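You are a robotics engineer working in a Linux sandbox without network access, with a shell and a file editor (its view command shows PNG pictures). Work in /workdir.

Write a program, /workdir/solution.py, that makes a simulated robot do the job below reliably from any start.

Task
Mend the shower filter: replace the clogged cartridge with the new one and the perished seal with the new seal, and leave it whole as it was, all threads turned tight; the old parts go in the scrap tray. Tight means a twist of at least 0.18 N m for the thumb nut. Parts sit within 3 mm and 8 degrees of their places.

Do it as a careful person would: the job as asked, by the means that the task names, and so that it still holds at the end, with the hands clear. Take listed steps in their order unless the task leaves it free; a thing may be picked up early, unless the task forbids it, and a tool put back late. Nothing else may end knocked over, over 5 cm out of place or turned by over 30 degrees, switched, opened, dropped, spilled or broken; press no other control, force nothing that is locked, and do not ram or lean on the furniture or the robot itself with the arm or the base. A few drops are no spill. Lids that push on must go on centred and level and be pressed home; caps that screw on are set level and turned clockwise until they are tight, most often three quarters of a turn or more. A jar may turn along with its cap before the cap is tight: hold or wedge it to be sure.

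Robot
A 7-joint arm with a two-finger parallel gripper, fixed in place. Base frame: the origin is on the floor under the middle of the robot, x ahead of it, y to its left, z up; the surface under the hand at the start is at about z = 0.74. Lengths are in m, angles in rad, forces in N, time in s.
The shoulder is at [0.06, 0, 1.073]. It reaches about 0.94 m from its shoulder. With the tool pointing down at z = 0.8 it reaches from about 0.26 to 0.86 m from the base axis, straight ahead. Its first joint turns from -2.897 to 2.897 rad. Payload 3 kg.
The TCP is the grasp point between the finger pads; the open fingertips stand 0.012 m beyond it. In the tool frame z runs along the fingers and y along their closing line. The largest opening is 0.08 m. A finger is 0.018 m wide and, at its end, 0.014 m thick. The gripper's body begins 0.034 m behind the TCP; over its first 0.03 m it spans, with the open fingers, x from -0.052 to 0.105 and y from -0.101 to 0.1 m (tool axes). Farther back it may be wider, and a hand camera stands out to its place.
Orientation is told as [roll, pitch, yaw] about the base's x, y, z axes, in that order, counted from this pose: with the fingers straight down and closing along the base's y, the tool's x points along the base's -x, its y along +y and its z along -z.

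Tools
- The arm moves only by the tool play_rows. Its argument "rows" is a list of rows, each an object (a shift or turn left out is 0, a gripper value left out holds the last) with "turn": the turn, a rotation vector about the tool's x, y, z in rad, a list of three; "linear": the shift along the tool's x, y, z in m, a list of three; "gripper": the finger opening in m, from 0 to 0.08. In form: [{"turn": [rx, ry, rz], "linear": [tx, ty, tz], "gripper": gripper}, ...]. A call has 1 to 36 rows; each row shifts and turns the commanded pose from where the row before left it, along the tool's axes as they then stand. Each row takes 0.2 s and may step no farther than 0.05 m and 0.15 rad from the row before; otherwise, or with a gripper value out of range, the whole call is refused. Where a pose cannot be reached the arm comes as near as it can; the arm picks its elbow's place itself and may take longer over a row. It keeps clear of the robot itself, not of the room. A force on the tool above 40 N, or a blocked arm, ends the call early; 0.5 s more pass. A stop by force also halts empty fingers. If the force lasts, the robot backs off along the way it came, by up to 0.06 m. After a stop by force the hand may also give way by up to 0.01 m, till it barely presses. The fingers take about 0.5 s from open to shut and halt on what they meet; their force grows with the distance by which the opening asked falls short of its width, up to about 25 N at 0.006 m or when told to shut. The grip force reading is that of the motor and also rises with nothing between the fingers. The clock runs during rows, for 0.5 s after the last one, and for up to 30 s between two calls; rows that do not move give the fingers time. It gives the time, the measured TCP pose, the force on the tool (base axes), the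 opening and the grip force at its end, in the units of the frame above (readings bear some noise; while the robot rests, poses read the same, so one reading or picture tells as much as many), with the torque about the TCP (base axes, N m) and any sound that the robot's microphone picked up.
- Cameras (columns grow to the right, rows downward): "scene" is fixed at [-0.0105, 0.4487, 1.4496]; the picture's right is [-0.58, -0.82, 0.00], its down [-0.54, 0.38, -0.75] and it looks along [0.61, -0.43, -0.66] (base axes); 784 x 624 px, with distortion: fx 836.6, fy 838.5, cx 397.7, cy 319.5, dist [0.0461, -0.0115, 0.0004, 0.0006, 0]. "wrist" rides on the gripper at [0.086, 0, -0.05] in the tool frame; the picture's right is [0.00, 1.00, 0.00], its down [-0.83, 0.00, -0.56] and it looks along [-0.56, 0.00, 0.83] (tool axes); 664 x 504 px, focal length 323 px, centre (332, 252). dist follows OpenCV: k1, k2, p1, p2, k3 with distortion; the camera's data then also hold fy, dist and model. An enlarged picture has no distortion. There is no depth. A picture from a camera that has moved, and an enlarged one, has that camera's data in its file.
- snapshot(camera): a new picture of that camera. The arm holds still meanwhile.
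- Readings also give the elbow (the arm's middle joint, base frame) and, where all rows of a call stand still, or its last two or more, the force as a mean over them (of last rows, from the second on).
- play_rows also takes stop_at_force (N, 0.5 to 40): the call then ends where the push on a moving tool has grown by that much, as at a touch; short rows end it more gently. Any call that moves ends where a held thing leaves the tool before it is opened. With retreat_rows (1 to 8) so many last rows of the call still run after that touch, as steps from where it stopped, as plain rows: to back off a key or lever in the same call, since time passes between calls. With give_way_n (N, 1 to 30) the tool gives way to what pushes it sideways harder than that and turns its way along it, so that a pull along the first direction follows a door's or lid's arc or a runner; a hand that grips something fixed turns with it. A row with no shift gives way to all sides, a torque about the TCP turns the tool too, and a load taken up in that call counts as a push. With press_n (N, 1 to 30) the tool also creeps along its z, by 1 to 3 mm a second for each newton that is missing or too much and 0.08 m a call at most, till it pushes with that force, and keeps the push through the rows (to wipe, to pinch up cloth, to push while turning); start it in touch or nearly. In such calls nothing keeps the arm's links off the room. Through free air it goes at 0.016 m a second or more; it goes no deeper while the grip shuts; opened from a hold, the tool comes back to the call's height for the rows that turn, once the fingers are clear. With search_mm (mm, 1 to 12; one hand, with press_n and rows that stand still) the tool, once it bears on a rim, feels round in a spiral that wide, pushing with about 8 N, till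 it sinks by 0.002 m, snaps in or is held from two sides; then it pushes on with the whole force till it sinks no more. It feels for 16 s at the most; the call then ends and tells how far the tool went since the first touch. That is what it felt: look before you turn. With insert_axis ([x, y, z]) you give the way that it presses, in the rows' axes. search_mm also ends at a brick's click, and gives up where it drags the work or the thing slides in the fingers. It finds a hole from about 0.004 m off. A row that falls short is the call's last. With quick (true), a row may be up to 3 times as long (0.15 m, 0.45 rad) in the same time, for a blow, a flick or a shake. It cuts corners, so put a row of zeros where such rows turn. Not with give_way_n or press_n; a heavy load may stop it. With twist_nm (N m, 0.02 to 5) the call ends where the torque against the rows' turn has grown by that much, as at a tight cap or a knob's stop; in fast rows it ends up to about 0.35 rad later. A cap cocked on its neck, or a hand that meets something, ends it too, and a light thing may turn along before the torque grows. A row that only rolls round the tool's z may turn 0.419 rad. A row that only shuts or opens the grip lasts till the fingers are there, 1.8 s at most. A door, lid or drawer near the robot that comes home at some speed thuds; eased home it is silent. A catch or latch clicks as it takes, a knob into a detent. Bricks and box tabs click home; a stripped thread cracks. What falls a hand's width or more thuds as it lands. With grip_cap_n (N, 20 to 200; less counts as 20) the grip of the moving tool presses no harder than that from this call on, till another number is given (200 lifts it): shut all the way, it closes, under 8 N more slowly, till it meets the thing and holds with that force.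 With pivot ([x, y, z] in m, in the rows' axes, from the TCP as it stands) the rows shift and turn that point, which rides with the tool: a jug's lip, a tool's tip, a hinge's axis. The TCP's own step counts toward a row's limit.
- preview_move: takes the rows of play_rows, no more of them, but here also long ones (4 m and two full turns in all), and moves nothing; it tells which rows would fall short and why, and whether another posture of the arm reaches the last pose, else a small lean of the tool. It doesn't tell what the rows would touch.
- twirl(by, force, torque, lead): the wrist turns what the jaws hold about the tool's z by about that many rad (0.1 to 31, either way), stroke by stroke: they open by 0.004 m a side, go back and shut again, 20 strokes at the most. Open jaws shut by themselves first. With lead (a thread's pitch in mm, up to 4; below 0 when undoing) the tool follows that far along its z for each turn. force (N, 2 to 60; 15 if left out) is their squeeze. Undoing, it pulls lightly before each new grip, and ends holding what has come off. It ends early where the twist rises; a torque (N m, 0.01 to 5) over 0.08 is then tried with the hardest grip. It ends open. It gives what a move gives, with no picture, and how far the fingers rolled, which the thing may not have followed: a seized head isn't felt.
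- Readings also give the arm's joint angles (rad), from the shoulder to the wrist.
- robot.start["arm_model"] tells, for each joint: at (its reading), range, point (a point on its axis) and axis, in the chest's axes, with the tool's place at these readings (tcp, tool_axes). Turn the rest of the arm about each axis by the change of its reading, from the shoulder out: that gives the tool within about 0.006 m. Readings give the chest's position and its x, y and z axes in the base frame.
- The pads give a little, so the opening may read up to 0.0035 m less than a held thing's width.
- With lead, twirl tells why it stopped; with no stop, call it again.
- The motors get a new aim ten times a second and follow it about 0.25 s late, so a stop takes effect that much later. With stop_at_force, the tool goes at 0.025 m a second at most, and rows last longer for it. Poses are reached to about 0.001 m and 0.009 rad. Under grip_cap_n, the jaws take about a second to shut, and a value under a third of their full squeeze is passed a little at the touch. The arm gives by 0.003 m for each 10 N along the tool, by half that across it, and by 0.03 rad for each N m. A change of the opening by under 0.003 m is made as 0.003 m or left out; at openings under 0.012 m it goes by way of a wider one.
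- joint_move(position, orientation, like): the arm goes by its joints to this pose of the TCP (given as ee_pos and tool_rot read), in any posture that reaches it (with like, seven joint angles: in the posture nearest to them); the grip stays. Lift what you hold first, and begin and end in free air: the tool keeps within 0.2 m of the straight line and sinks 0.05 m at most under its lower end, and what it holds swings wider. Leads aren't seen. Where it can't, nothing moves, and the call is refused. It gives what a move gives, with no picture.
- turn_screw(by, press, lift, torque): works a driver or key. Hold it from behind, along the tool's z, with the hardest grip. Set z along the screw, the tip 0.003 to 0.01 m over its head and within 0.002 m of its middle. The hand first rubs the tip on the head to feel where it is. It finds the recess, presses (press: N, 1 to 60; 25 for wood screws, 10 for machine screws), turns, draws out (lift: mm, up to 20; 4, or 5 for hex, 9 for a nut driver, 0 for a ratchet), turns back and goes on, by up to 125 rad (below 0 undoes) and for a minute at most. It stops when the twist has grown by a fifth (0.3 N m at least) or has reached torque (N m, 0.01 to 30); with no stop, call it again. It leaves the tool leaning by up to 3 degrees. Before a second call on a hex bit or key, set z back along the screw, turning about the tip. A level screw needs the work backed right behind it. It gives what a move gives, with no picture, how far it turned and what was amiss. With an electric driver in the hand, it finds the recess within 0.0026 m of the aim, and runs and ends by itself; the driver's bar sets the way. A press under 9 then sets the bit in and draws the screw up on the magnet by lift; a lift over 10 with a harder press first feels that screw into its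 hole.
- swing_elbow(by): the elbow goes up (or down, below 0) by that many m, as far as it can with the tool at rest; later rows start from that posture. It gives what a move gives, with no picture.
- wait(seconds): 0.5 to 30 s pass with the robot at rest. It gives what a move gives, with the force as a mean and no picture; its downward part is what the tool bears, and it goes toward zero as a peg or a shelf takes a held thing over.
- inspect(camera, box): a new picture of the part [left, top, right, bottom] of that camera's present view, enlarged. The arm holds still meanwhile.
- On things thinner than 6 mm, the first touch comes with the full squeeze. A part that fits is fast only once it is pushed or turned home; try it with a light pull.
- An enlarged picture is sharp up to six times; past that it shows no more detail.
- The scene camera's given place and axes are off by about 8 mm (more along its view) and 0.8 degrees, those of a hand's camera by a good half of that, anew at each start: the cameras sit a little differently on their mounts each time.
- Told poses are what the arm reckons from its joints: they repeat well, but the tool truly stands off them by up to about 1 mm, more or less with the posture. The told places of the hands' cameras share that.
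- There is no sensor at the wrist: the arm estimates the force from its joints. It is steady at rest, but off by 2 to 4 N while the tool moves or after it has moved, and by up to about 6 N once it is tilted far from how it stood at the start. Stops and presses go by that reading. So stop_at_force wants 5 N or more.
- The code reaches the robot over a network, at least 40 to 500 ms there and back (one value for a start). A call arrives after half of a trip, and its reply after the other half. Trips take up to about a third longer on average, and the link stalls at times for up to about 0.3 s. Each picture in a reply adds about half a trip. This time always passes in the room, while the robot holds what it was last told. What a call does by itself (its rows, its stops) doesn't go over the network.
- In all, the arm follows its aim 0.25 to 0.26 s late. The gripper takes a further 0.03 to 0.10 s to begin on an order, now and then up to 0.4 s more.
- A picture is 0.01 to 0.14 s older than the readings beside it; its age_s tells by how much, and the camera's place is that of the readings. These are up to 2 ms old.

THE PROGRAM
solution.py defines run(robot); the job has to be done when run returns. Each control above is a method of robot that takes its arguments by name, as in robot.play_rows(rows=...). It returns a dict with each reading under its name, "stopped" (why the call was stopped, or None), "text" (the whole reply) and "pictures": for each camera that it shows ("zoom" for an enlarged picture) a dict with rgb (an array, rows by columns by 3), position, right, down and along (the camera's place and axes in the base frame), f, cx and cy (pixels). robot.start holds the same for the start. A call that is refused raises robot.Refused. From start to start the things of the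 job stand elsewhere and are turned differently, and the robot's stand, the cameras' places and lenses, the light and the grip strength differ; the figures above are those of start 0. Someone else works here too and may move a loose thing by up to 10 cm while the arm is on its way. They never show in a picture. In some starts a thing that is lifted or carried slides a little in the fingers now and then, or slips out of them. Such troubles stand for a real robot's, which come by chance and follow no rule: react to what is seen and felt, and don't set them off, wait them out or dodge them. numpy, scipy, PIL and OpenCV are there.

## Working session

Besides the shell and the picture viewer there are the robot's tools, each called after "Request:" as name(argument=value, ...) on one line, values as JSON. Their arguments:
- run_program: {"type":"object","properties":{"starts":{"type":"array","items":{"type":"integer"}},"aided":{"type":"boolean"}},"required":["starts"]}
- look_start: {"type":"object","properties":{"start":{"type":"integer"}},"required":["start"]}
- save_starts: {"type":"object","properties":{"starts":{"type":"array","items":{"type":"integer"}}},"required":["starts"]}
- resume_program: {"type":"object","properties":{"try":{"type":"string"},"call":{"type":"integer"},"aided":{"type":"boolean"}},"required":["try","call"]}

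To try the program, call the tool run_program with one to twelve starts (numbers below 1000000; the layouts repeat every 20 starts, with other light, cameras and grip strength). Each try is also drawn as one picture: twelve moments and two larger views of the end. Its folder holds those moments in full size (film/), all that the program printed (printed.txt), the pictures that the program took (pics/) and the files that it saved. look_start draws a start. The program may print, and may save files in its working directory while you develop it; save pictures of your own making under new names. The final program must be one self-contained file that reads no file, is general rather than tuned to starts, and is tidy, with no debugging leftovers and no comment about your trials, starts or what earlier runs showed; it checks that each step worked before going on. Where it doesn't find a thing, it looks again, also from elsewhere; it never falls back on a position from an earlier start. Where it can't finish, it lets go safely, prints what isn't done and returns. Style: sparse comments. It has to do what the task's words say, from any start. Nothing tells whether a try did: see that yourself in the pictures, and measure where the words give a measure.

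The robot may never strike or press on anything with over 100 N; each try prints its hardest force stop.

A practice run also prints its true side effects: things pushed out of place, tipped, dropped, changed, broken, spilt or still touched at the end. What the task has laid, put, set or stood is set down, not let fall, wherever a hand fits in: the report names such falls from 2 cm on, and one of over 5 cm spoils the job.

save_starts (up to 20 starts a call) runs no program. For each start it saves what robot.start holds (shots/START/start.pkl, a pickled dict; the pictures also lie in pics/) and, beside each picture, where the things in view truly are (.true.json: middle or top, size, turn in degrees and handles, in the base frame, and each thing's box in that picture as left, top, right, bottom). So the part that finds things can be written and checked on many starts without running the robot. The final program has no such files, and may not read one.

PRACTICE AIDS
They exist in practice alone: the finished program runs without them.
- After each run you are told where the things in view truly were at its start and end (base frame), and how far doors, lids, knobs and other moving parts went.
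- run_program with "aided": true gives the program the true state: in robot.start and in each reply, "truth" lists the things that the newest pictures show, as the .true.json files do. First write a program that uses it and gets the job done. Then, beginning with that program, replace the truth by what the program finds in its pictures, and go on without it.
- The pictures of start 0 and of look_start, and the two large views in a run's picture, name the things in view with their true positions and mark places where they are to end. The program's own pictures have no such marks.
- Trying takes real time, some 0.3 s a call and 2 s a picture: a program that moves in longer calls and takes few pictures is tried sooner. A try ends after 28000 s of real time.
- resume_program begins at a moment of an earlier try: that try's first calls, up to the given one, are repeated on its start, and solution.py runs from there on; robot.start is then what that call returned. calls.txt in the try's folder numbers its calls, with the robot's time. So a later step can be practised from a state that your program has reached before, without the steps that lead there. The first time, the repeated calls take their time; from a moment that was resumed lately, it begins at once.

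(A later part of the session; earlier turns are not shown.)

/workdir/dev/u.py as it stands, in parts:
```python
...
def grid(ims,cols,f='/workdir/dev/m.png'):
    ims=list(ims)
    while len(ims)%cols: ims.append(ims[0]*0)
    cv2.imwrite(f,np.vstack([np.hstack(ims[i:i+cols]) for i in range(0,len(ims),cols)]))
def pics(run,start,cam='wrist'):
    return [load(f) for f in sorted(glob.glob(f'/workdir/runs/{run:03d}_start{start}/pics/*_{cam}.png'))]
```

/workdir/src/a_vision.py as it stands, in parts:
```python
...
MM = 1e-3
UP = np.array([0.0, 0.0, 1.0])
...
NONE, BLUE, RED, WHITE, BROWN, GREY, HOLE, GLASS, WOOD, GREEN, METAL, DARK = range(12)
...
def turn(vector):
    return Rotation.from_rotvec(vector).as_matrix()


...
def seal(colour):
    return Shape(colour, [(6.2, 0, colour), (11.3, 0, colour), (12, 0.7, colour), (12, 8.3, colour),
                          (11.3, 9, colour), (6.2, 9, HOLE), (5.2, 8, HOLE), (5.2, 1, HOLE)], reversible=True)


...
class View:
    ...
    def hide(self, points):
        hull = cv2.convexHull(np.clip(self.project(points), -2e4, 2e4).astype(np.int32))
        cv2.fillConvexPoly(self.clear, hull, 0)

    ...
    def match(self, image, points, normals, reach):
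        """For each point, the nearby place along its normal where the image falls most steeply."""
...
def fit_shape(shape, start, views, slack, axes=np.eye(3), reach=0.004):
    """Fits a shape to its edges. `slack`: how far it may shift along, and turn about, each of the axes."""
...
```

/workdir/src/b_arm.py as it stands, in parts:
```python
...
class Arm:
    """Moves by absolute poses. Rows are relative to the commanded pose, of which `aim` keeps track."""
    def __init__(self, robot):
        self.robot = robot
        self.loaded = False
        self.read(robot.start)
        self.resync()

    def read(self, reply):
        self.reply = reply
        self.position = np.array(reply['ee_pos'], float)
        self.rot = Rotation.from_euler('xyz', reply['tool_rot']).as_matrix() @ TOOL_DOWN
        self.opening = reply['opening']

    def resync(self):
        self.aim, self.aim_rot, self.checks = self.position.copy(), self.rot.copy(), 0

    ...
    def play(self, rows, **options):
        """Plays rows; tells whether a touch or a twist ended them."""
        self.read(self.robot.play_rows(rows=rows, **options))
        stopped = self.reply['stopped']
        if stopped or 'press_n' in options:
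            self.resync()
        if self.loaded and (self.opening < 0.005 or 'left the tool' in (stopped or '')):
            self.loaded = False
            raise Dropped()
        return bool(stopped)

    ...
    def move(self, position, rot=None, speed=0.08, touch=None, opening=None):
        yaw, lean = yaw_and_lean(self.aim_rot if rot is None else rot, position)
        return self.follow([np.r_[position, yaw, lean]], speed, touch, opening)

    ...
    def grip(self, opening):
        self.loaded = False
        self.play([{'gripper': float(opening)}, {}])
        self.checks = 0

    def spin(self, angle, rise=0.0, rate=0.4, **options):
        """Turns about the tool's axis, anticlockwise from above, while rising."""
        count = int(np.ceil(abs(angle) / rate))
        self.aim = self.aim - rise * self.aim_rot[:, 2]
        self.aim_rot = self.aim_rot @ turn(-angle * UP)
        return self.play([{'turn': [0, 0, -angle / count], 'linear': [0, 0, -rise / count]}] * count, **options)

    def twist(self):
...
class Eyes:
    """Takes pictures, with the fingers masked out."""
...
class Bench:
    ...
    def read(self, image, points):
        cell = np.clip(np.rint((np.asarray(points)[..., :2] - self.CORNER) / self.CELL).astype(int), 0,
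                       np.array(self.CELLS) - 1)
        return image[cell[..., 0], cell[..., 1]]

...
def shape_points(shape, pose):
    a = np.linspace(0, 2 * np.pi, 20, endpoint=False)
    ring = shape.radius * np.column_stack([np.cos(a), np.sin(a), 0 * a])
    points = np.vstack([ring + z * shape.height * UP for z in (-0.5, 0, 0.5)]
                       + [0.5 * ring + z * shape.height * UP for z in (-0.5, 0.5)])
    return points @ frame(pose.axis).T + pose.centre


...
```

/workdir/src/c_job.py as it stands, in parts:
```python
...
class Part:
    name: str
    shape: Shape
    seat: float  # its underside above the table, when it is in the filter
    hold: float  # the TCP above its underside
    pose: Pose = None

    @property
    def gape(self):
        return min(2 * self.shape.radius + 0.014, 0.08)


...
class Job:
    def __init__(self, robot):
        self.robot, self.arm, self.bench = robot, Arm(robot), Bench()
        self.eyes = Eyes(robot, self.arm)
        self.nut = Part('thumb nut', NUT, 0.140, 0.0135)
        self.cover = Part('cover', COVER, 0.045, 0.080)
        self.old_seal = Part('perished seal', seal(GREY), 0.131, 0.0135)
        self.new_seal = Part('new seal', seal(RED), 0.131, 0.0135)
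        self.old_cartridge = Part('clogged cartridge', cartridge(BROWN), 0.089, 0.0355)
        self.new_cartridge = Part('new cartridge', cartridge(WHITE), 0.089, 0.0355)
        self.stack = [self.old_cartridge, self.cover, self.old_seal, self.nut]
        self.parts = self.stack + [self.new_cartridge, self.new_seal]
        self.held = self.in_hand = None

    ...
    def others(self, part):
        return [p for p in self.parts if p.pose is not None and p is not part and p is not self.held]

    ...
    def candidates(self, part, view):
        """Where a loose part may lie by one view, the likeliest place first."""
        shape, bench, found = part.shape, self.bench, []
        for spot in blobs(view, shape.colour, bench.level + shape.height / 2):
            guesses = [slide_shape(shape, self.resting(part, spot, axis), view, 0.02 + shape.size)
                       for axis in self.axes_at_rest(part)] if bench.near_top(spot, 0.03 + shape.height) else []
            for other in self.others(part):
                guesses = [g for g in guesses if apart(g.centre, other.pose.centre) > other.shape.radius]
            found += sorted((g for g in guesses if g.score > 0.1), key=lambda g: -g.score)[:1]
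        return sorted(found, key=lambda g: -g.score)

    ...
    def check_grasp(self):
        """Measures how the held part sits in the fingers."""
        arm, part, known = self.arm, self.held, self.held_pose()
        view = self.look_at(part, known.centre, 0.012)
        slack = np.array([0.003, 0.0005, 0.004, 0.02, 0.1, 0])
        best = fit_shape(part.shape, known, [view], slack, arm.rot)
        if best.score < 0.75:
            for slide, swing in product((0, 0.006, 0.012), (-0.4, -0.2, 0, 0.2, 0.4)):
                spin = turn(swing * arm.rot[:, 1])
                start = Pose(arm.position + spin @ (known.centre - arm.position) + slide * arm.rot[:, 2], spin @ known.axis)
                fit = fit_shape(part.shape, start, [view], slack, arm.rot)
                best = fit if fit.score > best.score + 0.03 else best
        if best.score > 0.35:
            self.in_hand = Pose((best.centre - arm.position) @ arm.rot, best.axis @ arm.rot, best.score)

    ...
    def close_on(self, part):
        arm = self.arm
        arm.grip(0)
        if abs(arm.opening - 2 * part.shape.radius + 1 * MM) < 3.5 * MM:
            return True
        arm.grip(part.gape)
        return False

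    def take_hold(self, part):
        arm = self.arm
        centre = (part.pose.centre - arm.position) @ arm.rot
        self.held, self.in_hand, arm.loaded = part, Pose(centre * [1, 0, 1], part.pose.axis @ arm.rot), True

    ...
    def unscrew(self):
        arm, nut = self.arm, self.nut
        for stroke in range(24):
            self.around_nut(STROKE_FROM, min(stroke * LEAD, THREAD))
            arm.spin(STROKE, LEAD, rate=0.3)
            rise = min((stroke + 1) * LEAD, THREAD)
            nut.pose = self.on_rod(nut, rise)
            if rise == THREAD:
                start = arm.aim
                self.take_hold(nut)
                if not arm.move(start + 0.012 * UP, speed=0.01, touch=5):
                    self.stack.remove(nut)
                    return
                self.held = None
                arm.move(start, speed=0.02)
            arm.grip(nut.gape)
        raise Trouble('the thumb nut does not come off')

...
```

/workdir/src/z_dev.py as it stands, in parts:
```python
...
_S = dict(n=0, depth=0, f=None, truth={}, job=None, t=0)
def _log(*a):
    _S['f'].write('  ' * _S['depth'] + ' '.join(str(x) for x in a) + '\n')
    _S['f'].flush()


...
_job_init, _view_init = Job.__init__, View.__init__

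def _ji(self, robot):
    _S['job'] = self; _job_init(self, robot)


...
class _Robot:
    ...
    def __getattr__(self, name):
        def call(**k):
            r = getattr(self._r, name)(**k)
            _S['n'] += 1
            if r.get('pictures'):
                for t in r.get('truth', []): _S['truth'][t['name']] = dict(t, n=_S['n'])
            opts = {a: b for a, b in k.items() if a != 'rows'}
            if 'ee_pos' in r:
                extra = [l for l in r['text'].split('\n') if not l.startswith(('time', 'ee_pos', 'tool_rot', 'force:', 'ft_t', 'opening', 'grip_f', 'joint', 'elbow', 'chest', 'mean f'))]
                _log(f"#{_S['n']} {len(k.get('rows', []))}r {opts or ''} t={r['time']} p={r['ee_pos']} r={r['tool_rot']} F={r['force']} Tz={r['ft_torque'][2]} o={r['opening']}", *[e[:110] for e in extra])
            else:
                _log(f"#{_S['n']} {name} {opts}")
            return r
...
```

```bash
cd /workdir; cat > dev/lg.sh <<'EOF'
#!/bin/bash
# lg.sh run_start from to [width]: log between two call numbers
awk -v a=$2 -v b=$3 '{ if (match($0,/#[0-9]+ /)) n=substr($0,RSTART+1,RLENGTH-2)+0; if (n>=a && n<=b) print }' /workdir/runs/$1/log.txt | grep -v '> travel\|fit_plate' | sed "s/  */ /g; s/'stop_at_force'/saf/; s/stopped: force on the tool changed by as much as was asked/TOUCH/; s/, /,/g" | cut -c1-${4:-200}
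EOF
chmod +x dev/lg.sh; dev/lg.sh 012_start3 8 24 | head -24; echo ...; dev/lg.sh 012_start3 78 87; echo ...;  dev/lg.sh 012_start3 197 214 240
```

```text
 #8 30r t=15.2 p=[0.6581,0.0841,0.9999] r=[0.0,0.002,3.03] F=[-0.9,1.5,1.4] Tz=0.04 o=0.0799
 #9 snapshot {'camera': 'wrist'}
 #10 15r t=19.0 p=[0.6583,0.0847,0.9347] r=[-0.002,0.002,1.529] F=[0.4,1.2,0.8] Tz=-0.09 o=0.0799
 #11 snapshot {'camera': 'wrist'}
 #12 14r t=22.5 p=[0.6581,0.0841,0.9996] r=[0.002,-0.002,0.124] F=[-0.9,0.5,3.6] Tz=-0.08 o=0.0799
 #13 snapshot {'camera': 'wrist'}
 #14 14r t=26.1 p=[0.6586,0.0848,0.9345] r=[0.002,0.0,-1.27] F=[-0.5,0.9,1.0] Tz=0.08 o=0.0799
 #15 snapshot {'camera': 'wrist'}
 #16 2r t=27.8 p=[0.6612,0.0814,0.9339] r=[0.0,0.0,-1.269] F=[-1.3,2.1,1.0] Tz=0.03 o=0.0449
 #17 12r {saf: 6.0} t=30.8 p=[0.6611,0.0817,0.8862] r=[0.0,0.0,-1.269] F=[-0.6,1.5,1.2] Tz=0.07 o=0.0449
 #18 10r {saf: 6.0} t=32.7 p=[0.6613,0.0812,0.8834] r=[0.0,0.0,-1.269] F=[-1.3,0.7,2.8] Tz=0.07 o=0.0449 stopped in row 6: the force on the tool changed by as much as was asked; the commanded pose now
 #19 2r t=33.7 p=[0.6616,0.0815,0.8843] r=[0.002,0.0,-1.269] F=[-0.8,0.3,0.8] Tz=0.05 o=0.0449
 #20 8r {saf: 6.0} t=35.2 p=[0.6616,0.0816,0.8835] r=[0.0,0.0,-1.269] F=[-0.7,-0.6,1.5] Tz=-0.03 o=0.0449 stopped in row 5: the force on the tool changed by as much as was asked; the commanded pose no
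 #21 6r t=37.0 p=[0.6607,0.0817,0.9354] r=[0.002,0.0,-1.269] F=[-0.6,2.3,1.1] Tz=-0.06 o=0.0449
 < measure_filter = True R([0.6614 0.0813] 96.2) TRUE [0.661,0.08,0.817] yaw-84.0 tilt0 [0.74,0.894] @15 level 0.7405 mount [-0.0027 0.0033 0.0066 -0.003 0.0025 0.008 ]
 < find_trays([v3,v5,v7,v9,v11,v13]) = True R([0.7114 0.3238] 63.0) TRUE [0.71,0.322,0.754] yaw-116.0 tilt0 [0.74,0.768] @15
 < candidates(new cartridge,v7) = [P([ 0.732 -0.0854 0.7625] ax[0. 0. 1.] s0.84),P([0.7343 0.1119 0.7685] ax[0. 0. 1.] s0.47),P([0.7279 0.1294 0.7585] ax[0. 0. 1.] s0.46)] TRUE [0.731,-0.086,0.762] ya
 < candidates(new seal,v7) = [P([ 0.726 -0.1542 0.7565] ax[0.92 0.38 0. ] s0.72)] TRUE [0.73,-0.156,0.748] yaw-91.0 tilt0 [0.744,0.753] @15
> unscrew()
 > around_nut(-1.4000,0.0000)
 #22 2r t=39.2 p=[0.6614,0.0809,0.934] r=[0.002,0.0,-1.277] F=[-1.6,2.3,3.1] Tz=-0.02 o=0.0449
 #23 snapshot {'camera': 'wrist'}
 < check_plate() = 0.0001 R([0.6613 0.0813] 96.2) TRUE [0.661,0.08,0.817] yaw-84.0 tilt0 [0.74,0.894] @23
 #24 11r {saf: 8} t=42.2 p=[0.6617,0.0809,0.8945] r=[0.0,0.0,-1.277] F=[-0.4,0.1,2.0] Tz=-0.05 o=0.0449
...
 #78 36r t=139.7 p=[0.6624,0.0823,0.9361] r=[0.004,0.007,-1.281] F=[-0.9,0.2,1.2] Tz=0.01 o=0.0452
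 #79 snapshot {'camera': 'wrist'}
 < check_plate() = 0.0004 R([0.6623 0.0811] 96.7) TRUE [0.662,0.08,0.817] yaw-83.0 tilt0 [0.74,0.894] @79
 #80 9r {saf: 8} t=142.3 p=[0.6621,0.081,0.9] r=[-0.002,0.0,-1.279] F=[-1.5,1.0,1.1] Tz=-0.09 o=0.0452
 #81 2r t=144.0 p=[0.6616,0.081,0.9002] r=[0.0,0.0,-1.279] F=[-1.1,1.2,1.3] Tz=-0.07 o=0.0304
 #82 15r t=147.6 p=[0.6615,0.0811,0.9016] r=[0.002,0.0,2.929] F=[-2.5,1.6,1.7] Tz=-0.07 o=0.0304
 #83 7r {saf: 5} t=149.6 p=[0.6616,0.0811,0.9135] r=[0.0,0.0,2.923] F=[-0.9,1.5,0.2] Tz=-0.21 o=0.0304
> bring(thumb nut,_,_)
 > park(thumb nut)
 #84 34r t=155.6 p=[0.5426,0.0635,0.8569] r=[0.0,0.0,0.623] F=[-1.1,0.0,2.4] Tz=-0.06 o=0.0 heard: thud stopped in row 26: the held thing left the tool; the commanded pose is now the measured one
 ! travel Dropped()
 ! park Dropped()
 > recover(thumb nut)
 #85 2r t=156.9 p=[0.5426,0.0638,0.8568] r=[0.0,0.002,0.625] F=[-0.8,0.0,2.2] Tz=-0.07 o=0.0799
 #86 0r {'seconds': 2} t=159.5 p=[0.5426,0.0638,0.8568] r=[0.0,0.002,0.625] F=[-0.8,0.0,2.1] Tz=-0.06 o=0.0799
 > search(thumb nut,[0.542 0.063 0.8533])
 #87 6r t=161.5 p=[0.5416,0.063,0.961] r=[0.002,-0.002,0.119] F=[-1.7,0.2,0.8] Tz=-0.01 o=0.0799
...
 #197 2r t=340.9 p=[0.732,-0.1557,0.839] r=[0.0,-0.002,1.388] F=[-1.5,1.7,-0.1] Tz=-0.12 o=0.0799
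 #198 23r t=346.1 p=[0.7314,-0.1554,0.8031] r=[-0.005,-0.002,-1.213] F=[-2.1,0.6,2.6] Tz=-0.1 o=0.038
 #199 inspect {'camera': 'wrist','box': [228,202,436,359]}
 < refine(new seal,P([ 0.7316 -0.1553 0.7495] ax[0. 0. 1.] s1.00),[v199]) = P([ 0.7314 -0.1555 0.7495] ax[0. 0. 1.] s1.00) TRUE [0.73,-0.156,0.748] yaw-91.0 tilt0 [0.744,0.753] @199
 #200 2r t=347.3 p=[0.7314,-0.1554,0.8033] r=[-0.005,-0.002,-1.211] F=[-2.0,0.6,2.8] Tz=-0.11 o=0.038
 #201 10r {saf: 6.0} t=349.9 p=[0.7318,-0.1557,0.7587] r=[-0.005,-0.002,-1.211] F=[-1.0,0.2,1.5] Tz=0.08 o=0.038
 #202 inspect {'camera': 'wrist','box': [187,265,473,482]}
 < refine(new seal,P([ 0.7314 -0.1555 0.7495] ax[0. 0. 1.] s1.00),[v202]) = P([ 0.7312 -0.1556 0.7496] ax[0. 0. 1.] s0.92) TRUE [0.73,-0.156,0.748] yaw-91.0 tilt0 [0.744,0.753] @202
 #203 2r t=351.2 p=[0.7318,-0.1556,0.7591] r=[-0.004,-0.002,-1.211] F=[-1.5,0.3,2.6] Tz=-0.06 o=0.0168
 #204 2r t=352.4 p=[0.7318,-0.1556,0.7581] r=[-0.004,-0.002,-1.211] F=[-1.0,0.1,1.3] Tz=-0.07 o=0.038
 < try_to_pick = False 
 > try_to_pick(new seal,True)
 < plan_grasp(new seal,True) = [[ 0.7312 -0.1556 0.7586],rot[-1.21 0. 0. ],0.0380] 
 #205 3r t=353.9 p=[0.7314,-0.1558,0.8039] r=[0.0,-0.003,-1.209] F=[-0.9,1.9,1.1] Tz=-0.11 o=0.038
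 #206 inspect {'camera': 'wrist','box': [227,200,434,358]}
 < refine(new seal,P([ 0.7312 -0.1556 0.7496] ax[0. 0. 1.] s0.92),[v206]) = P([ 0.7322 -0.1557 0.7494] ax[0. 0. 1.] s1.00) TRUE [0.731,-0.157,0.748] yaw-91.0 tilt0 [0.744,0.753] @206
 #207 2r t=355.1 p=[0.7323,-0.1562,0.8033] r=[-0.002,-0.003,-1.209] F=[-1.7,2.5,1.4] Tz=-0.09 o=0.038
 #208 10r {saf: 6.0} t=357.6 p=[0.7322,-0.1562,0.7584] r=[0.004,0.004,-1.209] F=[-0.4,1.3,4.3] Tz=-0.06 o=0.038
 #209 inspect {'camera': 'wrist','box': [188,265,475,483]}
 < refine(new seal,P([ 0.7322 -0.1557 0.7494] ax[0. 0. 1.] s1.00),[v209]) = P([ 0.7325 -0.1557 0.7495] ax[0. 0. 1.] s0.92) TRUE [0.731,-0.157,0.748] yaw-91.0 tilt0 [0.744,0.753] @209
 #210 2r t=359.0 p=[0.7322,-0.1561,0.7584] r=[0.004,0.004,-1.209] F=[-0.4,1.4,4.5] Tz=-0.07 o=0.0165
 #211 2r t=360.2 p=[0.7322,-0.156,0.7584] r=[0.004,0.004,-1.209] F=[-0.4,1.4,4.3] Tz=-0.07 o=0.0376
 < try_to_pick = False 
 > try_to_pick(new seal,True)
 < plan_grasp(new seal,True) = [[ 0.7325 -0.1557 0.7585],rot[-1.61 0. 0. ],0.0380] 
 #212 6r t=362.2 p=[0.7329,-0.1556,0.8035] r=[0.002,-0.002,-1.61] F=[-2.5,1.4,0.1] Tz=-0.11 o=0.0376
 #213 inspect {'camera': 'wrist','box': [226,202,433,359]}
 < refine(new seal,P([ 0.7325 -0.1557 0.7495] ax[0. 0. 1.] s0.92),[v213]) = P([ 0.7326 -0.1555 0.7495] ax[0. 0. 1.] s1.00) TRUE [0.732,-0.156,0.748] yaw-92.0 tilt0 [0.744,0.753] @213
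 #214 2r t=363.3 p=[0.7329,-0.1556,0.8033] r=[0.002,-0.002,-1.607] F=[-2.6,1.3,0.2] Tz=-0.13 o=0.0376
```

```bash
cd /workdir; cat > src/t.py <<'EOF'


def run(robot):
    robot.start['pictures']['wrist'] = robot.snapshot(camera='wrist')['pictures']['wrist']
    arm = Arm(robot); eyes = Eyes(robot, arm)
    for o in (0.023, 0.022, 0.021, 0.020, 0.018):
        arm.grip(0.034); arm.grip(o); g = arm.reply['grip_force']; op = arm.opening
        arm.move(arm.aim + 0.01 * UP, speed=0.03)
        r = robot.inspect(camera='wrist', box=[232, 290, 432, 442])
        print(o, op, g, arm.opening, arm.reply['stopped'], [(t['centre'], t['size']) for t in r['truth'] if t['name'] == 'new seal'])
        arm.move(arm.aim - 0.01 * UP, speed=0.03)
EOF
cat src/a_vision.py src/b_arm.py src/t.py | sed 's/self.read(robot.start)/self.read(robot.wait(seconds=0.5))/' > solution.py
```

```text
(no output)
```

Request:
resume_program(try="012_start3", call=202, aided=true)

```text
start 3: the program ran to its end; ended at 376 s after 27 calls; force stops 0; side effects: wf seal is still touched; picture: runs/013_start3/film.png
truly, at the start (base frame, m): filter head middle [0.661, 0.08, 0.817], turned -84.0 degrees; carbon block middle [0.661, 0.08, 0.811], turned -84.0 degrees; new cartridge middle [0.731, -0.086, 0.762], turned -91.0 degrees; filter cover middle [0.661, 0.08, 0.828], turned -84.0 degrees; new seal middle [0.73, -0.156, 0.748], turned -91.0 degrees; thumb nut middle [0.661, 0.08, 0.89], turned -84.0 degrees; clogged cartridge middle [0.661, 0.08, 0.847], turned -84.0 degrees; perished seal middle [0.661, 0.08, 0.875], turned -84.0 degrees; scrap top [0.71, 0.322, 0.744], turned -116.0 degrees; scrap tray middle [0.71, 0.322, 0.754], turned -116.0 degrees
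truly, at the end (base frame, m): filter head middle [0.662, 0.08, 0.817], turned -83.0 degrees; carbon block middle [0.662, 0.08, 0.811], turned -83.0 degrees; new cartridge middle [0.662, 0.08, 0.847], turned -111.0 degrees; filter cover middle [0.661, 0.08, 0.828], turned -83.0 degrees; new seal middle [0.731, -0.155, 0.749], turned -92.0 degrees; thumb nut middle [0.513, 0.014, 0.75], turned -99.0 degrees; clogged cartridge middle [0.725, 0.36, 0.762], turned -63.0 degrees; filter tray middle [0.731, -0.117, 0.745], turned -91.0 degrees; yellow t-shirt middle [0.982, -0.381, 0.772], its own corners (two of the hem, then the upper outer ends) [[0.906, -0.386, 0.742], [0.976, -0.378, 0.741], [1.035, -0.475, 0.741], [0.929, -0.311, 0.741]], the middle of its top edge [1.074, -0.407, 0.742], 20% lying open
0.023 0.0228 0.0 0.0228 None [([0.732, -0.156, 0.748], [0.024, 0.024, 0.009])]
0.022 0.0221 1.1 0.0221 None [([0.731, -0.157, 0.759], [0.024, 0.024, 0.009])]
0.021 0.0205 7.2 0.0205 None [([0.731, -0.156, 0.758], [0.024, 0.024, 0.009])]
0.02 0.0208 5.4 0.0208 None [([0.731, -0.156, 0.759], [0.024, 0.024, 0.009])]
0.018 0.0198 11.6 0.0198 None [([0.731, -0.155, 0.759], [0.024, 0.024, 0.009])]
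```

```bash
cd /workdir/dev; ls ../src ../runs/013_start3/pics | tr '\n' ' '; python3 -c "
from u import *
ims=[cv2.resize(p['rgb'][...,::-1],(498,378)) for p in pics(13,3,'zoom')]
grid(ims,3)"
```

```text
../runs/013_start3/pics: 239_zoom.json 239_zoom.png 240_wrist.json 240_wrist.png 245_zoom.json 245_zoom.png 250_zoom.json 250_zoom.png 255_zoom.json 255_zoom.png 261_zoom.json 261_zoom.png 266_zoom.json 266_zoom.png  ../src: a_vision.py b_arm.py c_job.py t.py z_dev.py 
```

View /workdir/dev/m.png

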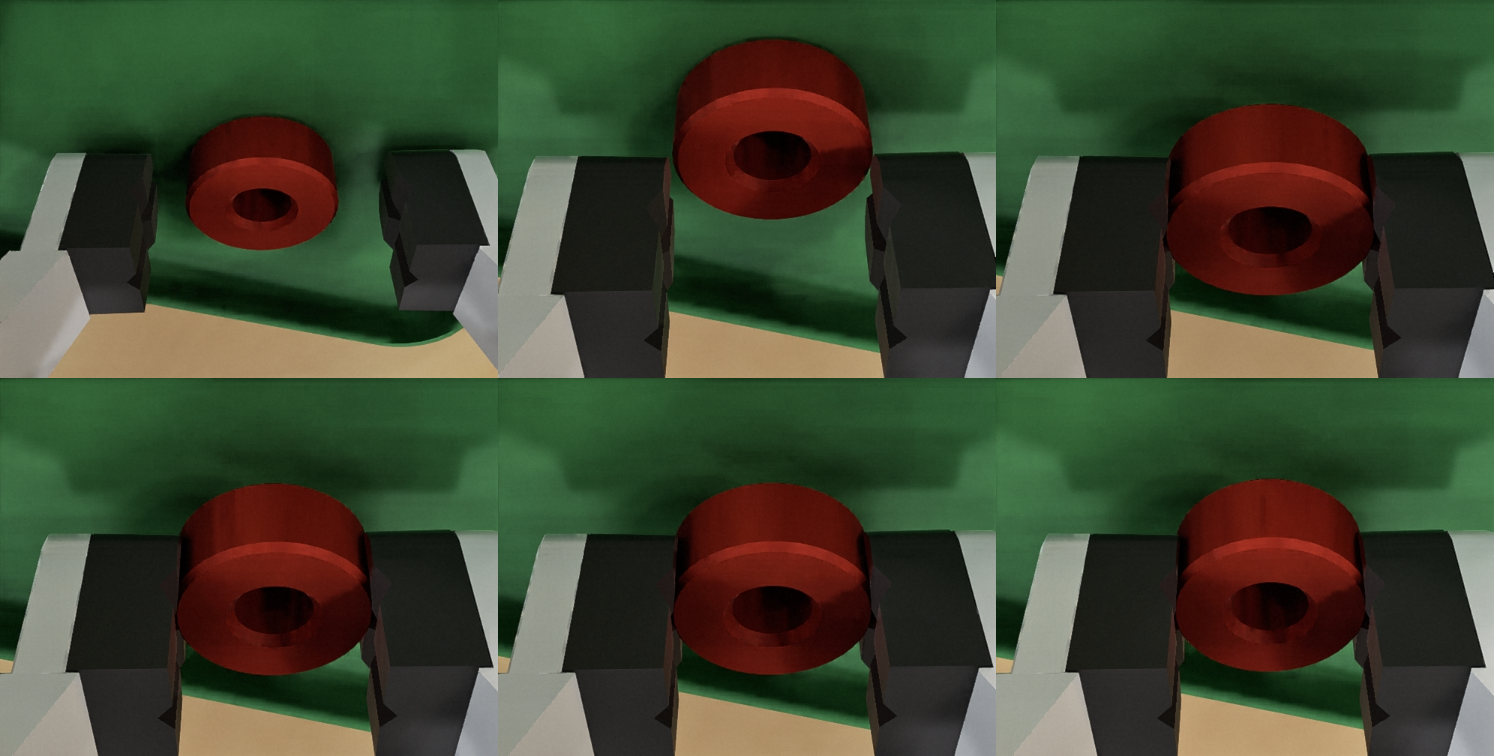

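```bash
cd /workdir; dev/lg.sh 012_start3 25 31 150 | grep '#'; dev/lg.sh 012_start3 72 77 170 | grep '#'; dev/lg.sh 012_start3 105 110 150| grep '#';  dev/lg.sh 012_start3 155 160 150| grep '#'; dev/lg.sh 012_start3 176 183 150| grep '#'; tail -1 runs/012_start3/log.txt
```

```text
 #25 2r t=43.4 p=[0.661,0.0807,0.8941] r=[0.005,0.0,-1.277] F=[-3.4,0.4,2.7] Tz=-0.07 o=0.0307
 #26 15r t=47.0 p=[0.6606,0.0809,0.8951] r=[0.0,0.002,2.923] F=[-3.5,1.1,0.6] Tz=-0.02 o=0.0304
 #27 2r t=48.2 p=[0.6616,0.0806,0.8962] r=[0.0,0.001,2.914] F=[-0.8,0.4,1.2] Tz=0.09 o=0.0455
 #28 11r t=51.0 p=[0.6612,0.0804,0.8952] r=[-0.002,0.0,-1.288] F=[-1.0,2.2,2.6] Tz=-0.02 o=0.0455
 #29 snapshot {'camera': 'wrist'}
 #30 1r {saf: 8} t=51.9 p=[0.6612,0.0807,0.8953] r=[-0.002,0.001,-1.279] F=[-1.4,2.1,2.4] Tz=-0.04 o=0.0455
 #31 2r t=53.6 p=[0.6608,0.0809,0.8953] r=[0.003,0.0,-1.279] F=[-4.0,1.9,2.0] Tz=0.0 o=0.0304
 #72 1r {saf: 8} t=123.0 p=[0.6616,0.0814,0.9062] r=[0.0,-0.002,-1.29] F=[1.0,0.4,0.0] Tz=0.02 o=0.0452
 #73 2r t=124.2 p=[0.6612,0.0814,0.9061] r=[0.0,-0.002,-1.29] F=[-1.2,0.5,0.5] Tz=0.03 o=0.0304
 #74 15r t=127.8 p=[0.662,0.0805,0.9071] r=[0.003,0.002,2.918] F=[-1.6,-3.6,0.5] Tz=-0.1 o=0.0304
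 #75 7r {saf: 5} t=129.0 p=[0.662,0.0805,0.9071] r=[0.003,0.002,2.915] F=[-0.3,-2.0,-0.1] Tz=-0.11 o=0.0304 stopped in row 3: the force on the tool changed by as much as 
 #76 3r t=130.2 p=[0.6622,0.0806,0.9071] r=[0.007,0.0,2.911] F=[-6.7,-5.7,10.9] Tz=-0.1 o=0.0304
 #77 2r t=131.9 p=[0.662,0.0805,0.9071] r=[0.007,0.0,2.913] F=[0.0,-0.5,1.1] Tz=-0.17 o=0.0452
 #105 inspect {'camera': 'wrist','box': [225,296,438,458]}
 #106 10r {saf: 8} t=193.7 p=[0.7058,0.3135,0.7657] r=[0.0,-0.005,0.016] F=[-2.0,1.2,2.3] Tz=-0.08 o=0.0231
 #107 11r {saf: 5} t=195.9 p=[0.7057,0.3134,0.758] r=[0.0,-0.004,0.016] F=[-1.8,1.2,3.0] Tz=-0.16 o=0.0231 stopped in row 8: the force on the tool cha
 #108 2r t=196.9 p=[0.7057,0.3138,0.7592] r=[0.0,-0.004,0.016] F=[-1.7,2.5,1.6] Tz=-0.18 o=0.0231
 #109 7r {saf: 5} t=198.2 p=[0.7058,0.3145,0.7582] r=[0.0,-0.004,0.016] F=[-1.9,1.9,2.4] Tz=-0.24 o=0.0231 stopped in row 3: the force on the tool cha
 #110 2r t=199.4 p=[0.7059,0.3144,0.7582] r=[0.0,-0.004,0.016] F=[-1.6,1.7,2.0] Tz=-0.25 o=0.038
 #155 3r t=278.5 p=[0.6626,0.0807,0.9369] r=[-0.001,-0.002,0.117] F=[-1.8,1.3,3.6] Tz=0.04 o=0.0432
 #156 10r {saf: 5} t=281.1 p=[0.6624,0.0811,0.9208] r=[0.0,-0.002,0.117] F=[-0.2,2.1,2.6] Tz=0.08 o=0.0432
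 #157 11r {saf: 6.0} t=284.1 p=[0.6625,0.081,0.8691] r=[0.0,-0.002,0.124] F=[-3.0,0.3,3.9] Tz=-0.08 o=0.0432
 #158 5r {saf: 5} t=285.7 p=[0.6628,0.0812,0.8641] r=[0.0,-0.002,0.124] F=[-4.0,-0.5,6.9] Tz=-0.1 o=0.0432
 #159 2r t=287.4 p=[0.6627,0.0812,0.8641] r=[0.0,-0.002,0.124] F=[-2.7,-0.2,3.2] Tz=-0.09 o=0.0581
 #160 2r t=288.4 p=[0.6625,0.0809,0.8784] r=[0.0,-0.002,0.124] F=[-1.3,1.6,-0.1] Tz=-0.09 o=0.0581
 #176 3r t=308.5 p=[0.6627,0.0817,0.9824] r=[0.0,-0.002,0.119] F=[-1.0,0.1,2.7] Tz=0.02 o=0.0581
 #177 11r {saf: 5} t=311.3 p=[0.6624,0.0811,0.9654] r=[0.0,-0.002,0.119] F=[0.0,0.0,2.5] Tz=-0.07 o=0.0581
 #178 20r {saf: 6.0} t=315.9 p=[0.6621,0.081,0.8701] r=[0.0,-0.002,0.119] F=[-1.5,0.0,2.0] Tz=-0.1 o=0.0581
 #179 5r {saf: 5} t=317.7 p=[0.6624,0.0811,0.8657] r=[0.002,-0.002,0.119] F=[-1.0,0.6,3.7] Tz=-0.08 o=0.0581 stopped in row 5: the force on the tool c
 #180 2r t=318.7 p=[0.6621,0.0811,0.8674] r=[0.0,-0.002,0.119] F=[-0.6,0.3,2.1] Tz=-0.13 o=0.0581
 #181 4r {saf: 5} t=320.4 p=[0.6621,0.0815,0.8658] r=[0.0,0.004,0.127] F=[-0.9,0.9,3.1] Tz=-0.09 o=0.0581 stopped in row 4: the force on the tool chan
 #182 2r t=321.6 p=[0.6621,0.0814,0.8658] r=[0.0,0.004,0.127] F=[-0.5,0.9,2.5] Tz=-0.09 o=0.0719
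 #183 3r t=322.8 p=[0.6622,0.0808,0.8977] r=[0.0,0.002,0.127] F=[-0.4,1.3,1.5] Tz=-0.2 o=0.0719
cpu 12.909778783
```

```bash
cd /workdir; rm src/t.py; cat > dev/ed.py <<'EOF'
def edit(name, *pairs):
    f=f'/workdir/src/{name}.py'; s=open(f).read()
    for a,b in zip(pairs[::2],pairs[1::2]):
        assert s.count(a)==1,(s.count(a),a)
        s=s.replace(a,b)
    open(f,'w').write(s)
EOF
cd dev; python3 - <<'EOF'
from ed import edit
edit('b_arm',
"""        self.opening = reply['opening']
""","""        self.opening, self.squeeze = reply['opening'], reply['grip_force']
""",
"(self.opening < 0.005 or 'left the tool'","(self.opening < 0.005 or self.squeeze < 1 or 'left the tool'",
"""        self.play([{'gripper': float(opening)}, {}])
        self.checks = 0
""","""        self.play([{'gripper': float(opening)}, {}])
        self.resync()
""",
"""        self.aim = self.aim - rise * self.aim_rot[:, 2]
        self.aim_rot = self.aim_rot @ turn(-angle * UP)
        return self.play([{'turn': [0, 0, -angle / count], 'linear': [0, 0, -rise / count]}] * count, **options)
""","""        stopped = self.play([{'turn': [0, 0, -angle / count], 'linear': [0, 0, -rise / count]}] * count, **options)
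        self.resync()
        return stopped
""",
"count = int(np.ceil(abs(angle) / rate))","count = int(abs(angle) / rate) + 1")
edit('c_job',
"""    pose: Pose = None

""","""    pinch: float = 0.0  # the opening asked; a soft part is not squeezed flat
    pose: Pose = None

""",
"seal(RED), 0.131, 0.0135)","seal(RED), 0.131, 0.0135, pinch=0.0185)",
"""        arm.grip(0)
        if abs(arm.opening - 2 * part.shape.radius + 1 * MM) < 3.5 * MM:
""","""        arm.grip(part.pinch)
        if arm.squeeze > 3 and -(6 if part.pinch else 4) * MM < arm.opening - 2 * part.shape.radius < 2.5 * MM:
""",
"""                start = arm.aim
                self.take_hold(nut)
                if not arm.move(start + 0.012 * UP, speed=0.01, touch=5):
                    self.stack.remove(nut)
                    return
                self.held = None
                arm.move(start, speed=0.02)
""","""                self.take_hold(nut)
                if not arm.move(arm.aim + 0.014 * UP, speed=0.01, touch=5):
                    self.stack.remove(nut)
                    return
                self.held = None
""",
"""        shape, bench, found = part.shape, self.bench, []
        for spot""","""        shape, bench, found = part.shape, self.bench, []
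        for other in self.others(part):
            view.hide(shape_points(other.shape, other.pose))
        for spot""",
"""            found += sorted((g for g in guesses if g.score > 0.1), key=lambda g: -g.score)[:1]
""","""            found += sorted((g for g in guesses if g.score > 0.1), key=lambda g: -g.score - 0.15 * g.axis[2])[:1]
""",
"""        slack = np.array([0.003, 0.0005, 0.004, 0.02, 0.1, 0])
        best = fit_shape(part.shape, known, [view], slack, arm.rot)
        if best.score < 0.75:
            for slide""","""        best = fit_shape(part.shape, known, [view], np.array([1e-5, 0.0005, 0.003, 0.01, 0.02, 0]), arm.rot)
        slack = np.array([0.003, 0.0005, 0.004, 0.02, 0.1, 0])
        if best.score < 0.7:
            for slide""",
"best = fit if fit.score > best.score + 0.03 else best","best = fit if fit.score > best.score + 0.1 else best")
edit('z_dev',
"""def _ji(self, robot):
    _S['job'] = self; _job_init(self, robot)
""","""_RESUME = None
_steps = Job.steps


def _plain(x):
    if isinstance(x, Pose): return ('Pose', x.centre, x.axis, x.score)
    if isinstance(x, Rectangle): return ('Rectangle', x.xy, x.yaw, x.size)
    return x


def _rich(x):
    return globals()[x[0]](*x[1:]) if isinstance(x, tuple) and isinstance(x[0], str) else x


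def _checkpoint(job, step):
    import zlib
    d = dict(step=step, eyes={k: v for k, v in vars(job.eyes).items() if k not in ('robot', 'arm')},
             bench={k: _plain(v) for k, v in vars(job.bench).items() if k != 'xy'},
             parts={p.name: _plain(p.pose) for p in job.parts}, stack=[p.name for p in job.stack])
    open(f'ck_{_S["n"]}.bin', 'wb').write(zlib.compress(_pk.dumps(d)))
    _log('CHECKPOINT', _S['n'], step)


def _st(self):
    def wrap(i, fn):
        return lambda: (_checkpoint(self, i), fn())
    return [(n, wrap(i, fn)) for i, (n, fn) in enumerate(_steps(self))][_S.get('step', 0):_S.get('last', 99)]


Job.steps = _st


def _ji(self, robot):
    import zlib, base64
    if _RESUME:
        robot.start = dict(robot._r.wait(seconds=0.5), pictures=robot._r.snapshot(camera='wrist')['pictures'])
        _S['n'] = _RESUME[0] + 2
    _S['job'] = self; _job_init(self, robot)
    if _RESUME:
        d = _pk.loads(zlib.decompress(base64.b64decode(_RESUME[1])))
        _S['step'], _S['last'] = d['step'], _RESUME[2]
        vars(self.eyes).update(d['eyes']); vars(self.bench).update({k: _rich(v) for k, v in d['bench'].items()})
        for p in self.parts: p.pose = _rich(d['parts'][p.name])
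        self.stack = [next(p for p in self.parts if p.name == n) for n in d['stack']]
""",
"""o={r['opening']}",""","""o={r['opening']} g={r['grip_force']}",""")
EOF
cat > ../mk.sh <<'EOF'
#!/bin/sh
# mk.sh | mk.sh final | mk.sh RUN_DIR CALL [LAST_STEP]
cd /workdir; cat src/a_vision.py src/b_arm.py src/c_job.py > solution.py
[ "$1" = final ] || cat src/z_dev.py >> solution.py
[ -n "$2" ] && echo "_RESUME = ($2, '$(base64 -w0 runs/$1/ck_$2.bin)', ${3:-99})" >> solution.py
python3 -m pyflakes solution.py 2>/dev/null; python3 -c "import ast;ast.parse(open('solution.py').read())"
EOF
../mk.sh
```

```text
(no output)
```

Request:
run_program(starts=[3,2], aided=true)

```text
start 3: the program ran to its end; ended at 504 s after 336 calls; force stops 0; side effects: none; picture: runs/014_start3/film.png
truly, at the start (base frame, m): filter head middle [0.661, 0.08, 0.817], turned -84.0 degrees; carbon block middle [0.661, 0.08, 0.811], turned -84.0 degrees; new cartridge middle [0.731, -0.086, 0.762], turned -91.0 degrees; filter cover middle [0.661, 0.08, 0.828], turned -84.0 degrees; new seal middle [0.73, -0.156, 0.748], turned -91.0 degrees; thumb nut middle [0.661, 0.08, 0.89], turned -84.0 degrees; clogged cartridge middle [0.661, 0.08, 0.847], turned -84.0 degrees; perished seal middle [0.661, 0.08, 0.875], turned -84.0 degrees; scrap top [0.71, 0.322, 0.744], turned -116.0 degrees; scrap tray middle [0.71, 0.322, 0.754], turned -116.0 degrees
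truly, at the end (base frame, m): filter head middle [0.666, 0.079, 0.817], turned -80.0 degrees; carbon block middle [0.666, 0.08, 0.811], turned -80.0 degrees; new cartridge middle [0.665, 0.08, 0.847], turned -77.0 degrees; filter cover middle [0.665, 0.08, 0.828], turned -64.0 degrees; new seal middle [0.529, -0.046, 0.744], turned -27.0 degrees; thumb nut middle [0.515, 0.075, 0.75], turned -5.0 degrees; clogged cartridge middle [0.728, 0.356, 0.762], turned -61.0 degrees; perished seal middle [0.706, 0.314, 0.748], turned -86.0 degrees; scrap top [0.71, 0.322, 0.744], turned -116.0 degrees; filter tray middle [0.731, -0.116, 0.745], turned -91.0 degrees
Stopped: the new seal does not go onto the rod. Not done: fitting the new seal, screwing the thumb nut tight.

start 2: the program ran to its end; ended at 565 s after 324 calls; force stops 0; side effects: none; picture: runs/014_start2/film.png
truly, at the start (base frame, m): filter head middle [0.788, 0.153, 0.817], turned -114.0 degrees; carbon block middle [0.788, 0.153, 0.811], turned -114.0 degrees; new cartridge middle [0.73, -0.046, 0.762], turned -102.0 degrees; filter cover middle [0.788, 0.153, 0.828], turned -114.0 degrees; new seal middle [0.716, -0.115, 0.748], turned -102.0 degrees; thumb nut middle [0.788, 0.153, 0.89], turned -114.0 degrees; clogged cartridge middle [0.788, 0.153, 0.847], turned -114.0 degrees; perished seal middle [0.788, 0.153, 0.875], turned -114.0 degrees; scrap top [0.714, 0.365, 0.744], turned -83.0 degrees; scrap tray middle [0.714, 0.365, 0.754], turned -83.0 degrees
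truly, at the end (base frame, m): filter head middle [0.795, 0.147, 0.817], turned -108.0 degrees; carbon block middle [0.795, 0.146, 0.811], turned -110.0 degrees; new cartridge middle [0.794, 0.147, 0.847], turned -88.0 degrees; filter cover middle [0.795, 0.146, 0.828], turned -108.0 degrees; new seal middle [0.605, 0.074, 0.744], turned -151.0 degrees; thumb nut middle [0.644, 0.181, 0.75], turned -23.0 degrees; clogged cartridge middle [0.709, 0.391, 0.762], turned -92.0 degrees; perished seal middle [0.715, 0.353, 0.748], turned -87.0 degrees; scrap top [0.714, 0.365, 0.744], turned -83.0 degrees; filter tray middle [0.724, -0.076, 0.745], turned -102.0 degrees; scrap tray middle [0.714, 0.365, 0.754], turned -83.0 degrees
Stopped: the new seal does not go onto the rod. Not done: fitting the new seal, screwing the thumb nut tight.
```

```bash
cd /workdir; grep -h 'CHECK\|Dropped' runs/014_start3/log.txt | tr -s ' \n' ' '; echo; grep -h 'CHECK\|Dropped' runs/014_start2/log.txt | tr -s ' \n' ' '; echo; n=$(grep CHECK runs/014_start3/log.txt | tail -1 | cut -d' ' -f2); dev/lg.sh 014_start3 $((n+5)) $((n+28)) 190 | grep -v 'inspect\|snapshot'; grep 'check_plate' runs/014_start2/log.txt | cut -c1-110 | tr -s ' ' | awk 'NR%2==1' | head -12
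```

```text
CHECKPOINT 0 0 CHECKPOINT 21 1 CHECKPOINT 91 2 CHECKPOINT 109 3 CHECKPOINT 126 4 CHECKPOINT 142 5 CHECKPOINT 164 6 ! try_to_pick Dropped() ! pick Dropped() CHECKPOINT 203 7 
CHECKPOINT 0 0 CHECKPOINT 21 1 ! travel Dropped() ! park Dropped() CHECKPOINT 91 2 CHECKPOINT 113 3 CHECKPOINT 130 4 CHECKPOINT 146 5 CHECKPOINT 168 6 CHECKPOINT 191 7 
 #208 10r {saf: 6.0} t=351.0 p=[0.7324,-0.1554,0.7575] r=[-0.002,0.0,-1.206] F=[-2.5,0.9,2.2] Tz=0.06 o=0.038 g=0.0
 < refine(new seal,P([ 0.7313 -0.1553 0.7493] ax[0. 0. 1.] s1.00),[v209]) = P([ 0.7312 -0.1557 0.7495] ax[0. 0. 1.] s0.97) TRUE [0.73,-0.156,0.748] yaw-91.0 tilt0 [0.744,0.753] @209
 #210 2r t=352.6 p=[0.7319,-0.1556,0.7582] r=[-0.002,0.0,-1.206] F=[-2.2,0.5,2.2] Tz=0.02 o=0.0198 g=10.6
 #211 6r t=354.5 p=[0.7318,-0.1545,0.7781] r=[-0.002,0.0,-1.206] F=[-1.9,0.9,0.0] Tz=-0.02 o=0.0198 g=10.4
 < try_to_pick = True 
 < check_grasp() = None in_hand P([0.0002 0.0009 0.0082] ax[-0.02 -0. -1. ] s0.77) world P([ 0.7325 -0.154 0.7699] ax[ 0.01 -0.02 1. ] s0.00) TRUE [0.732,-0.155,0.769] yaw-91.0 tilt0 [0.764,
 > mount(new seal)
 > lower_onto_rod(new seal,0.0000,0.0040)
 #213 27r t=360.9 p=[0.6674,0.0797,0.9227] r=[-0.003,-0.002,0.119] F=[-0.9,0.1,0.8] Tz=-0.16 o=0.0198 g=11.2
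 < check_plate() = 0.0001 R([0.6665 0.0803] 100.4) TRUE [0.666,0.079,0.817] yaw-80.0 tilt0 [0.74,0.894] @214
 < check_grasp() = None in_hand P([0.0002 0.001 0.0079] ax[-0.03 -0. -1. ] s0.80) world P([0.6671 0.0807 0.9148] ax[0.03 0.01 1. ] s0.00) TRUE [0.667,0.079,0.913] yaw-16.0 tilt0 [0.909,0.918
 #216 3r t=362.6 p=[0.6676,0.0793,0.915] r=[-0.002,-0.004,0.119] F=[-1.8,1.3,3.3] Tz=0.01 o=0.0198 g=10.6
 #217 11r {saf: 5} t=364.8 p=[0.6673,0.0791,0.9075] r=[-0.002,-0.002,0.119] F=[-2.3,1.1,3.5] Tz=-0.06 o=0.0198 g=10.7 stopped in row 8: the force on the tool changed by as much as was asked;
 #218 2r t=365.8 p=[0.6672,0.0793,0.9089] r=[-0.002,-0.004,0.119] F=[-1.6,1.0,2.2] Tz=-0.15 o=0.0198 g=10.9
 #219 7r {saf: 5} t=367.2 p=[0.6672,0.0793,0.9074] r=[-0.002,-0.004,0.119] F=[-2.2,0.9,3.1] Tz=-0.09 o=0.0198 g=10.9 stopped in row 4: the force on the tool changed by as much as was asked; 
 #220 6r t=369.0 p=[0.6671,0.0792,0.9231] r=[0.002,0.003,0.119] F=[-2.6,0.1,1.8] Tz=-0.14 o=0.0198 g=10.9
 #221 2r t=370.0 p=[0.6671,0.0792,0.923] r=[0.002,0.005,0.119] F=[-2.7,0.2,1.9] Tz=-0.15 o=0.0198 g=10.7
 < check_plate() = 0.0002 R([0.6663 0.0803] 100.4) TRUE [0.666,0.079,0.817] yaw-80.0 tilt0 [0.74,0.894] @222
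 < check_grasp() = None in_hand P([0.0002 0.0008 0.008 ] ax[-0.03 0. -1. ] s0.79) world P([0.6668 0.08 0.915 ] ax[0.04 0. 1. ] s0.00) TRUE [0.667,0.079,0.913] yaw-16.0 tilt1 [0.909,0.918] @2
 #224 3r t=371.5 p=[0.6663,0.0795,0.9151] r=[0.0,-0.028,0.118] F=[-1.9,-1.9,2.9] Tz=-0.05 o=0.0198 g=10.8
 #225 11r {saf: 5} t=373.9 p=[0.6662,0.0796,0.9069] r=[0.0,-0.028,0.118] F=[-1.4,-1.2,2.4] Tz=-0.1 o=0.0198 g=10.8 stopped in row 9: the force on the tool changed by as much as was asked; th
 #226 2r t=374.8 p=[0.6664,0.0795,0.908] r=[0.0,-0.028,0.118] F=[-0.4,-1.0,1.9] Tz=-0.17 o=0.0198 g=10.8
 #227 6r {saf: 5} t=376.1 p=[0.6663,0.0794,0.9066] r=[0.0,-0.028,0.118] F=[-1.2,-1.4,2.4] Tz=-0.08 o=0.0198 g=11.2 stopped in row 3: the force on the tool changed by as much as was asked; th
 #228 6r t=377.9 p=[0.6664,0.0794,0.923] r=[0.0,-0.028,0.118] F=[-2.6,-0.6,0.8] Tz=-0.17 o=0.0198 g=10.7
 #229 2r t=378.9 p=[0.6663,0.0794,0.923] r=[-0.003,-0.037,0.119] F=[-2.2,0.7,0.3] Tz=-0.09 o=0.0198 g=11.0
 < check_plate() = 0.0002 R([0.6665 0.0803] 100.3) TRUE [0.666,0.079,0.817] yaw-80.0 tilt0 [0.74,0.894] @230
 < check_grasp() = None in_hand P([0.0002 0.0009 0.0081] ax[-0.04 0. -1. ] s0.75) world P([0.6663 0.0803 0.9149] ax[0. 0. 1.] s0.00) TRUE [0.667,0.079,0.913] yaw-16.0 tilt2 [0.908,0.918] @23
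 < check_plate() = 0.0001 R([0.7896 0.1541] 65.9) TRUE [0.788, 0.153, 0.817] yaw-114.0 tilt0 [0.74, 0.894] 
 < check_plate() = 0.0015 R([0.7904 0.1523] 67.1) TRUE [0.789, 0.152, 0.817] yaw-113.0 tilt0 [0.74, 0.894] 
 < check_plate() = 0.0020 R([0.7928 0.1504] 69.3) TRUE [0.792, 0.15, 0.817] yaw-111.0 tilt0 [0.74, 0.894] @
 < check_plate() = 0.0013 R([0.7936 0.1494] 70.4) TRUE [0.793, 0.149, 0.817] yaw-110.0 tilt0 [0.74, 0.894] 
 < check_plate() = 0.0007 R([0.7949 0.1485] 71.1) TRUE [0.794, 0.148, 0.817] yaw-109.0 tilt0 [0.74, 0.894] 
 < check_plate() = 0.0003 R([0.796 0.1471] 72.0) TRUE [0.795, 0.147, 0.817] yaw-108.0 tilt0 [0.74, 0.894
 < check_plate() = 0.0001 R([0.7958 0.1472] 72.0) TRUE [0.795, 0.147, 0.817] yaw-108.0 tilt0 [0.74, 0.894
 < check_plate() = 0.0001 R([0.7958 0.147 ] 71.9) TRUE [0.795, 0.147, 0.817] yaw-108.0 tilt0 [0.74, 0.8
 < check_plate() = 0.0003 R([0.796 0.1472] 71.9) TRUE [0.795, 0.147, 0.817] yaw-108.0 tilt0 [0.74, 0.8
 < check_plate() = 0.0003 R([0.796 0.147] 71.9) TRUE [0.795, 0.147, 0.817] yaw-108.0 tilt0 [0.74, 0.894] 
 < check_plate() = 0.0001 R([0.7958 0.1471] 71.9) TRUE [0.795, 0.147, 0.817] yaw-108.0 tilt0 [0.74, 0.894
 < check_plate() = 0.0000 R([0.796 0.1472] 71.9) TRUE [0.795, 0.147, 0.817] yaw-108.0 tilt0 [0.74, 0.894
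```

```bash
cd /workdir; cat > src/t.py <<'EOF'


def run(robot):
    arm = Arm(robot)
    def show(tag):
        r = robot.inspect(camera='wrist', box=[232, 270, 432, 422])
        print(tag, arm.reply['ee_pos'], arm.reply['force'], arm.opening, arm.squeeze, bool(arm.reply['stopped']), [(t['centre'], t['tilt']) for t in r['truth'] if t['name'] in ('new seal',)])
    arm.move(np.array([0.6665, 0.0797, 0.912]), speed=0.02); show('hover')
    for z in (0.907, 0.906, 0.905, 0.904, 0.903, 0.901):
        arm.play([{'linear': [0, 0, arm.aim[2] - z]}, {}, {}]); arm.aim[2] = z; show(z)
EOF
cat src/a_vision.py src/b_arm.py src/t.py | sed 's/self.read(robot.start)/self.read(robot.wait(seconds=0.5))/' > solution.py
```

```text
(no output)
```

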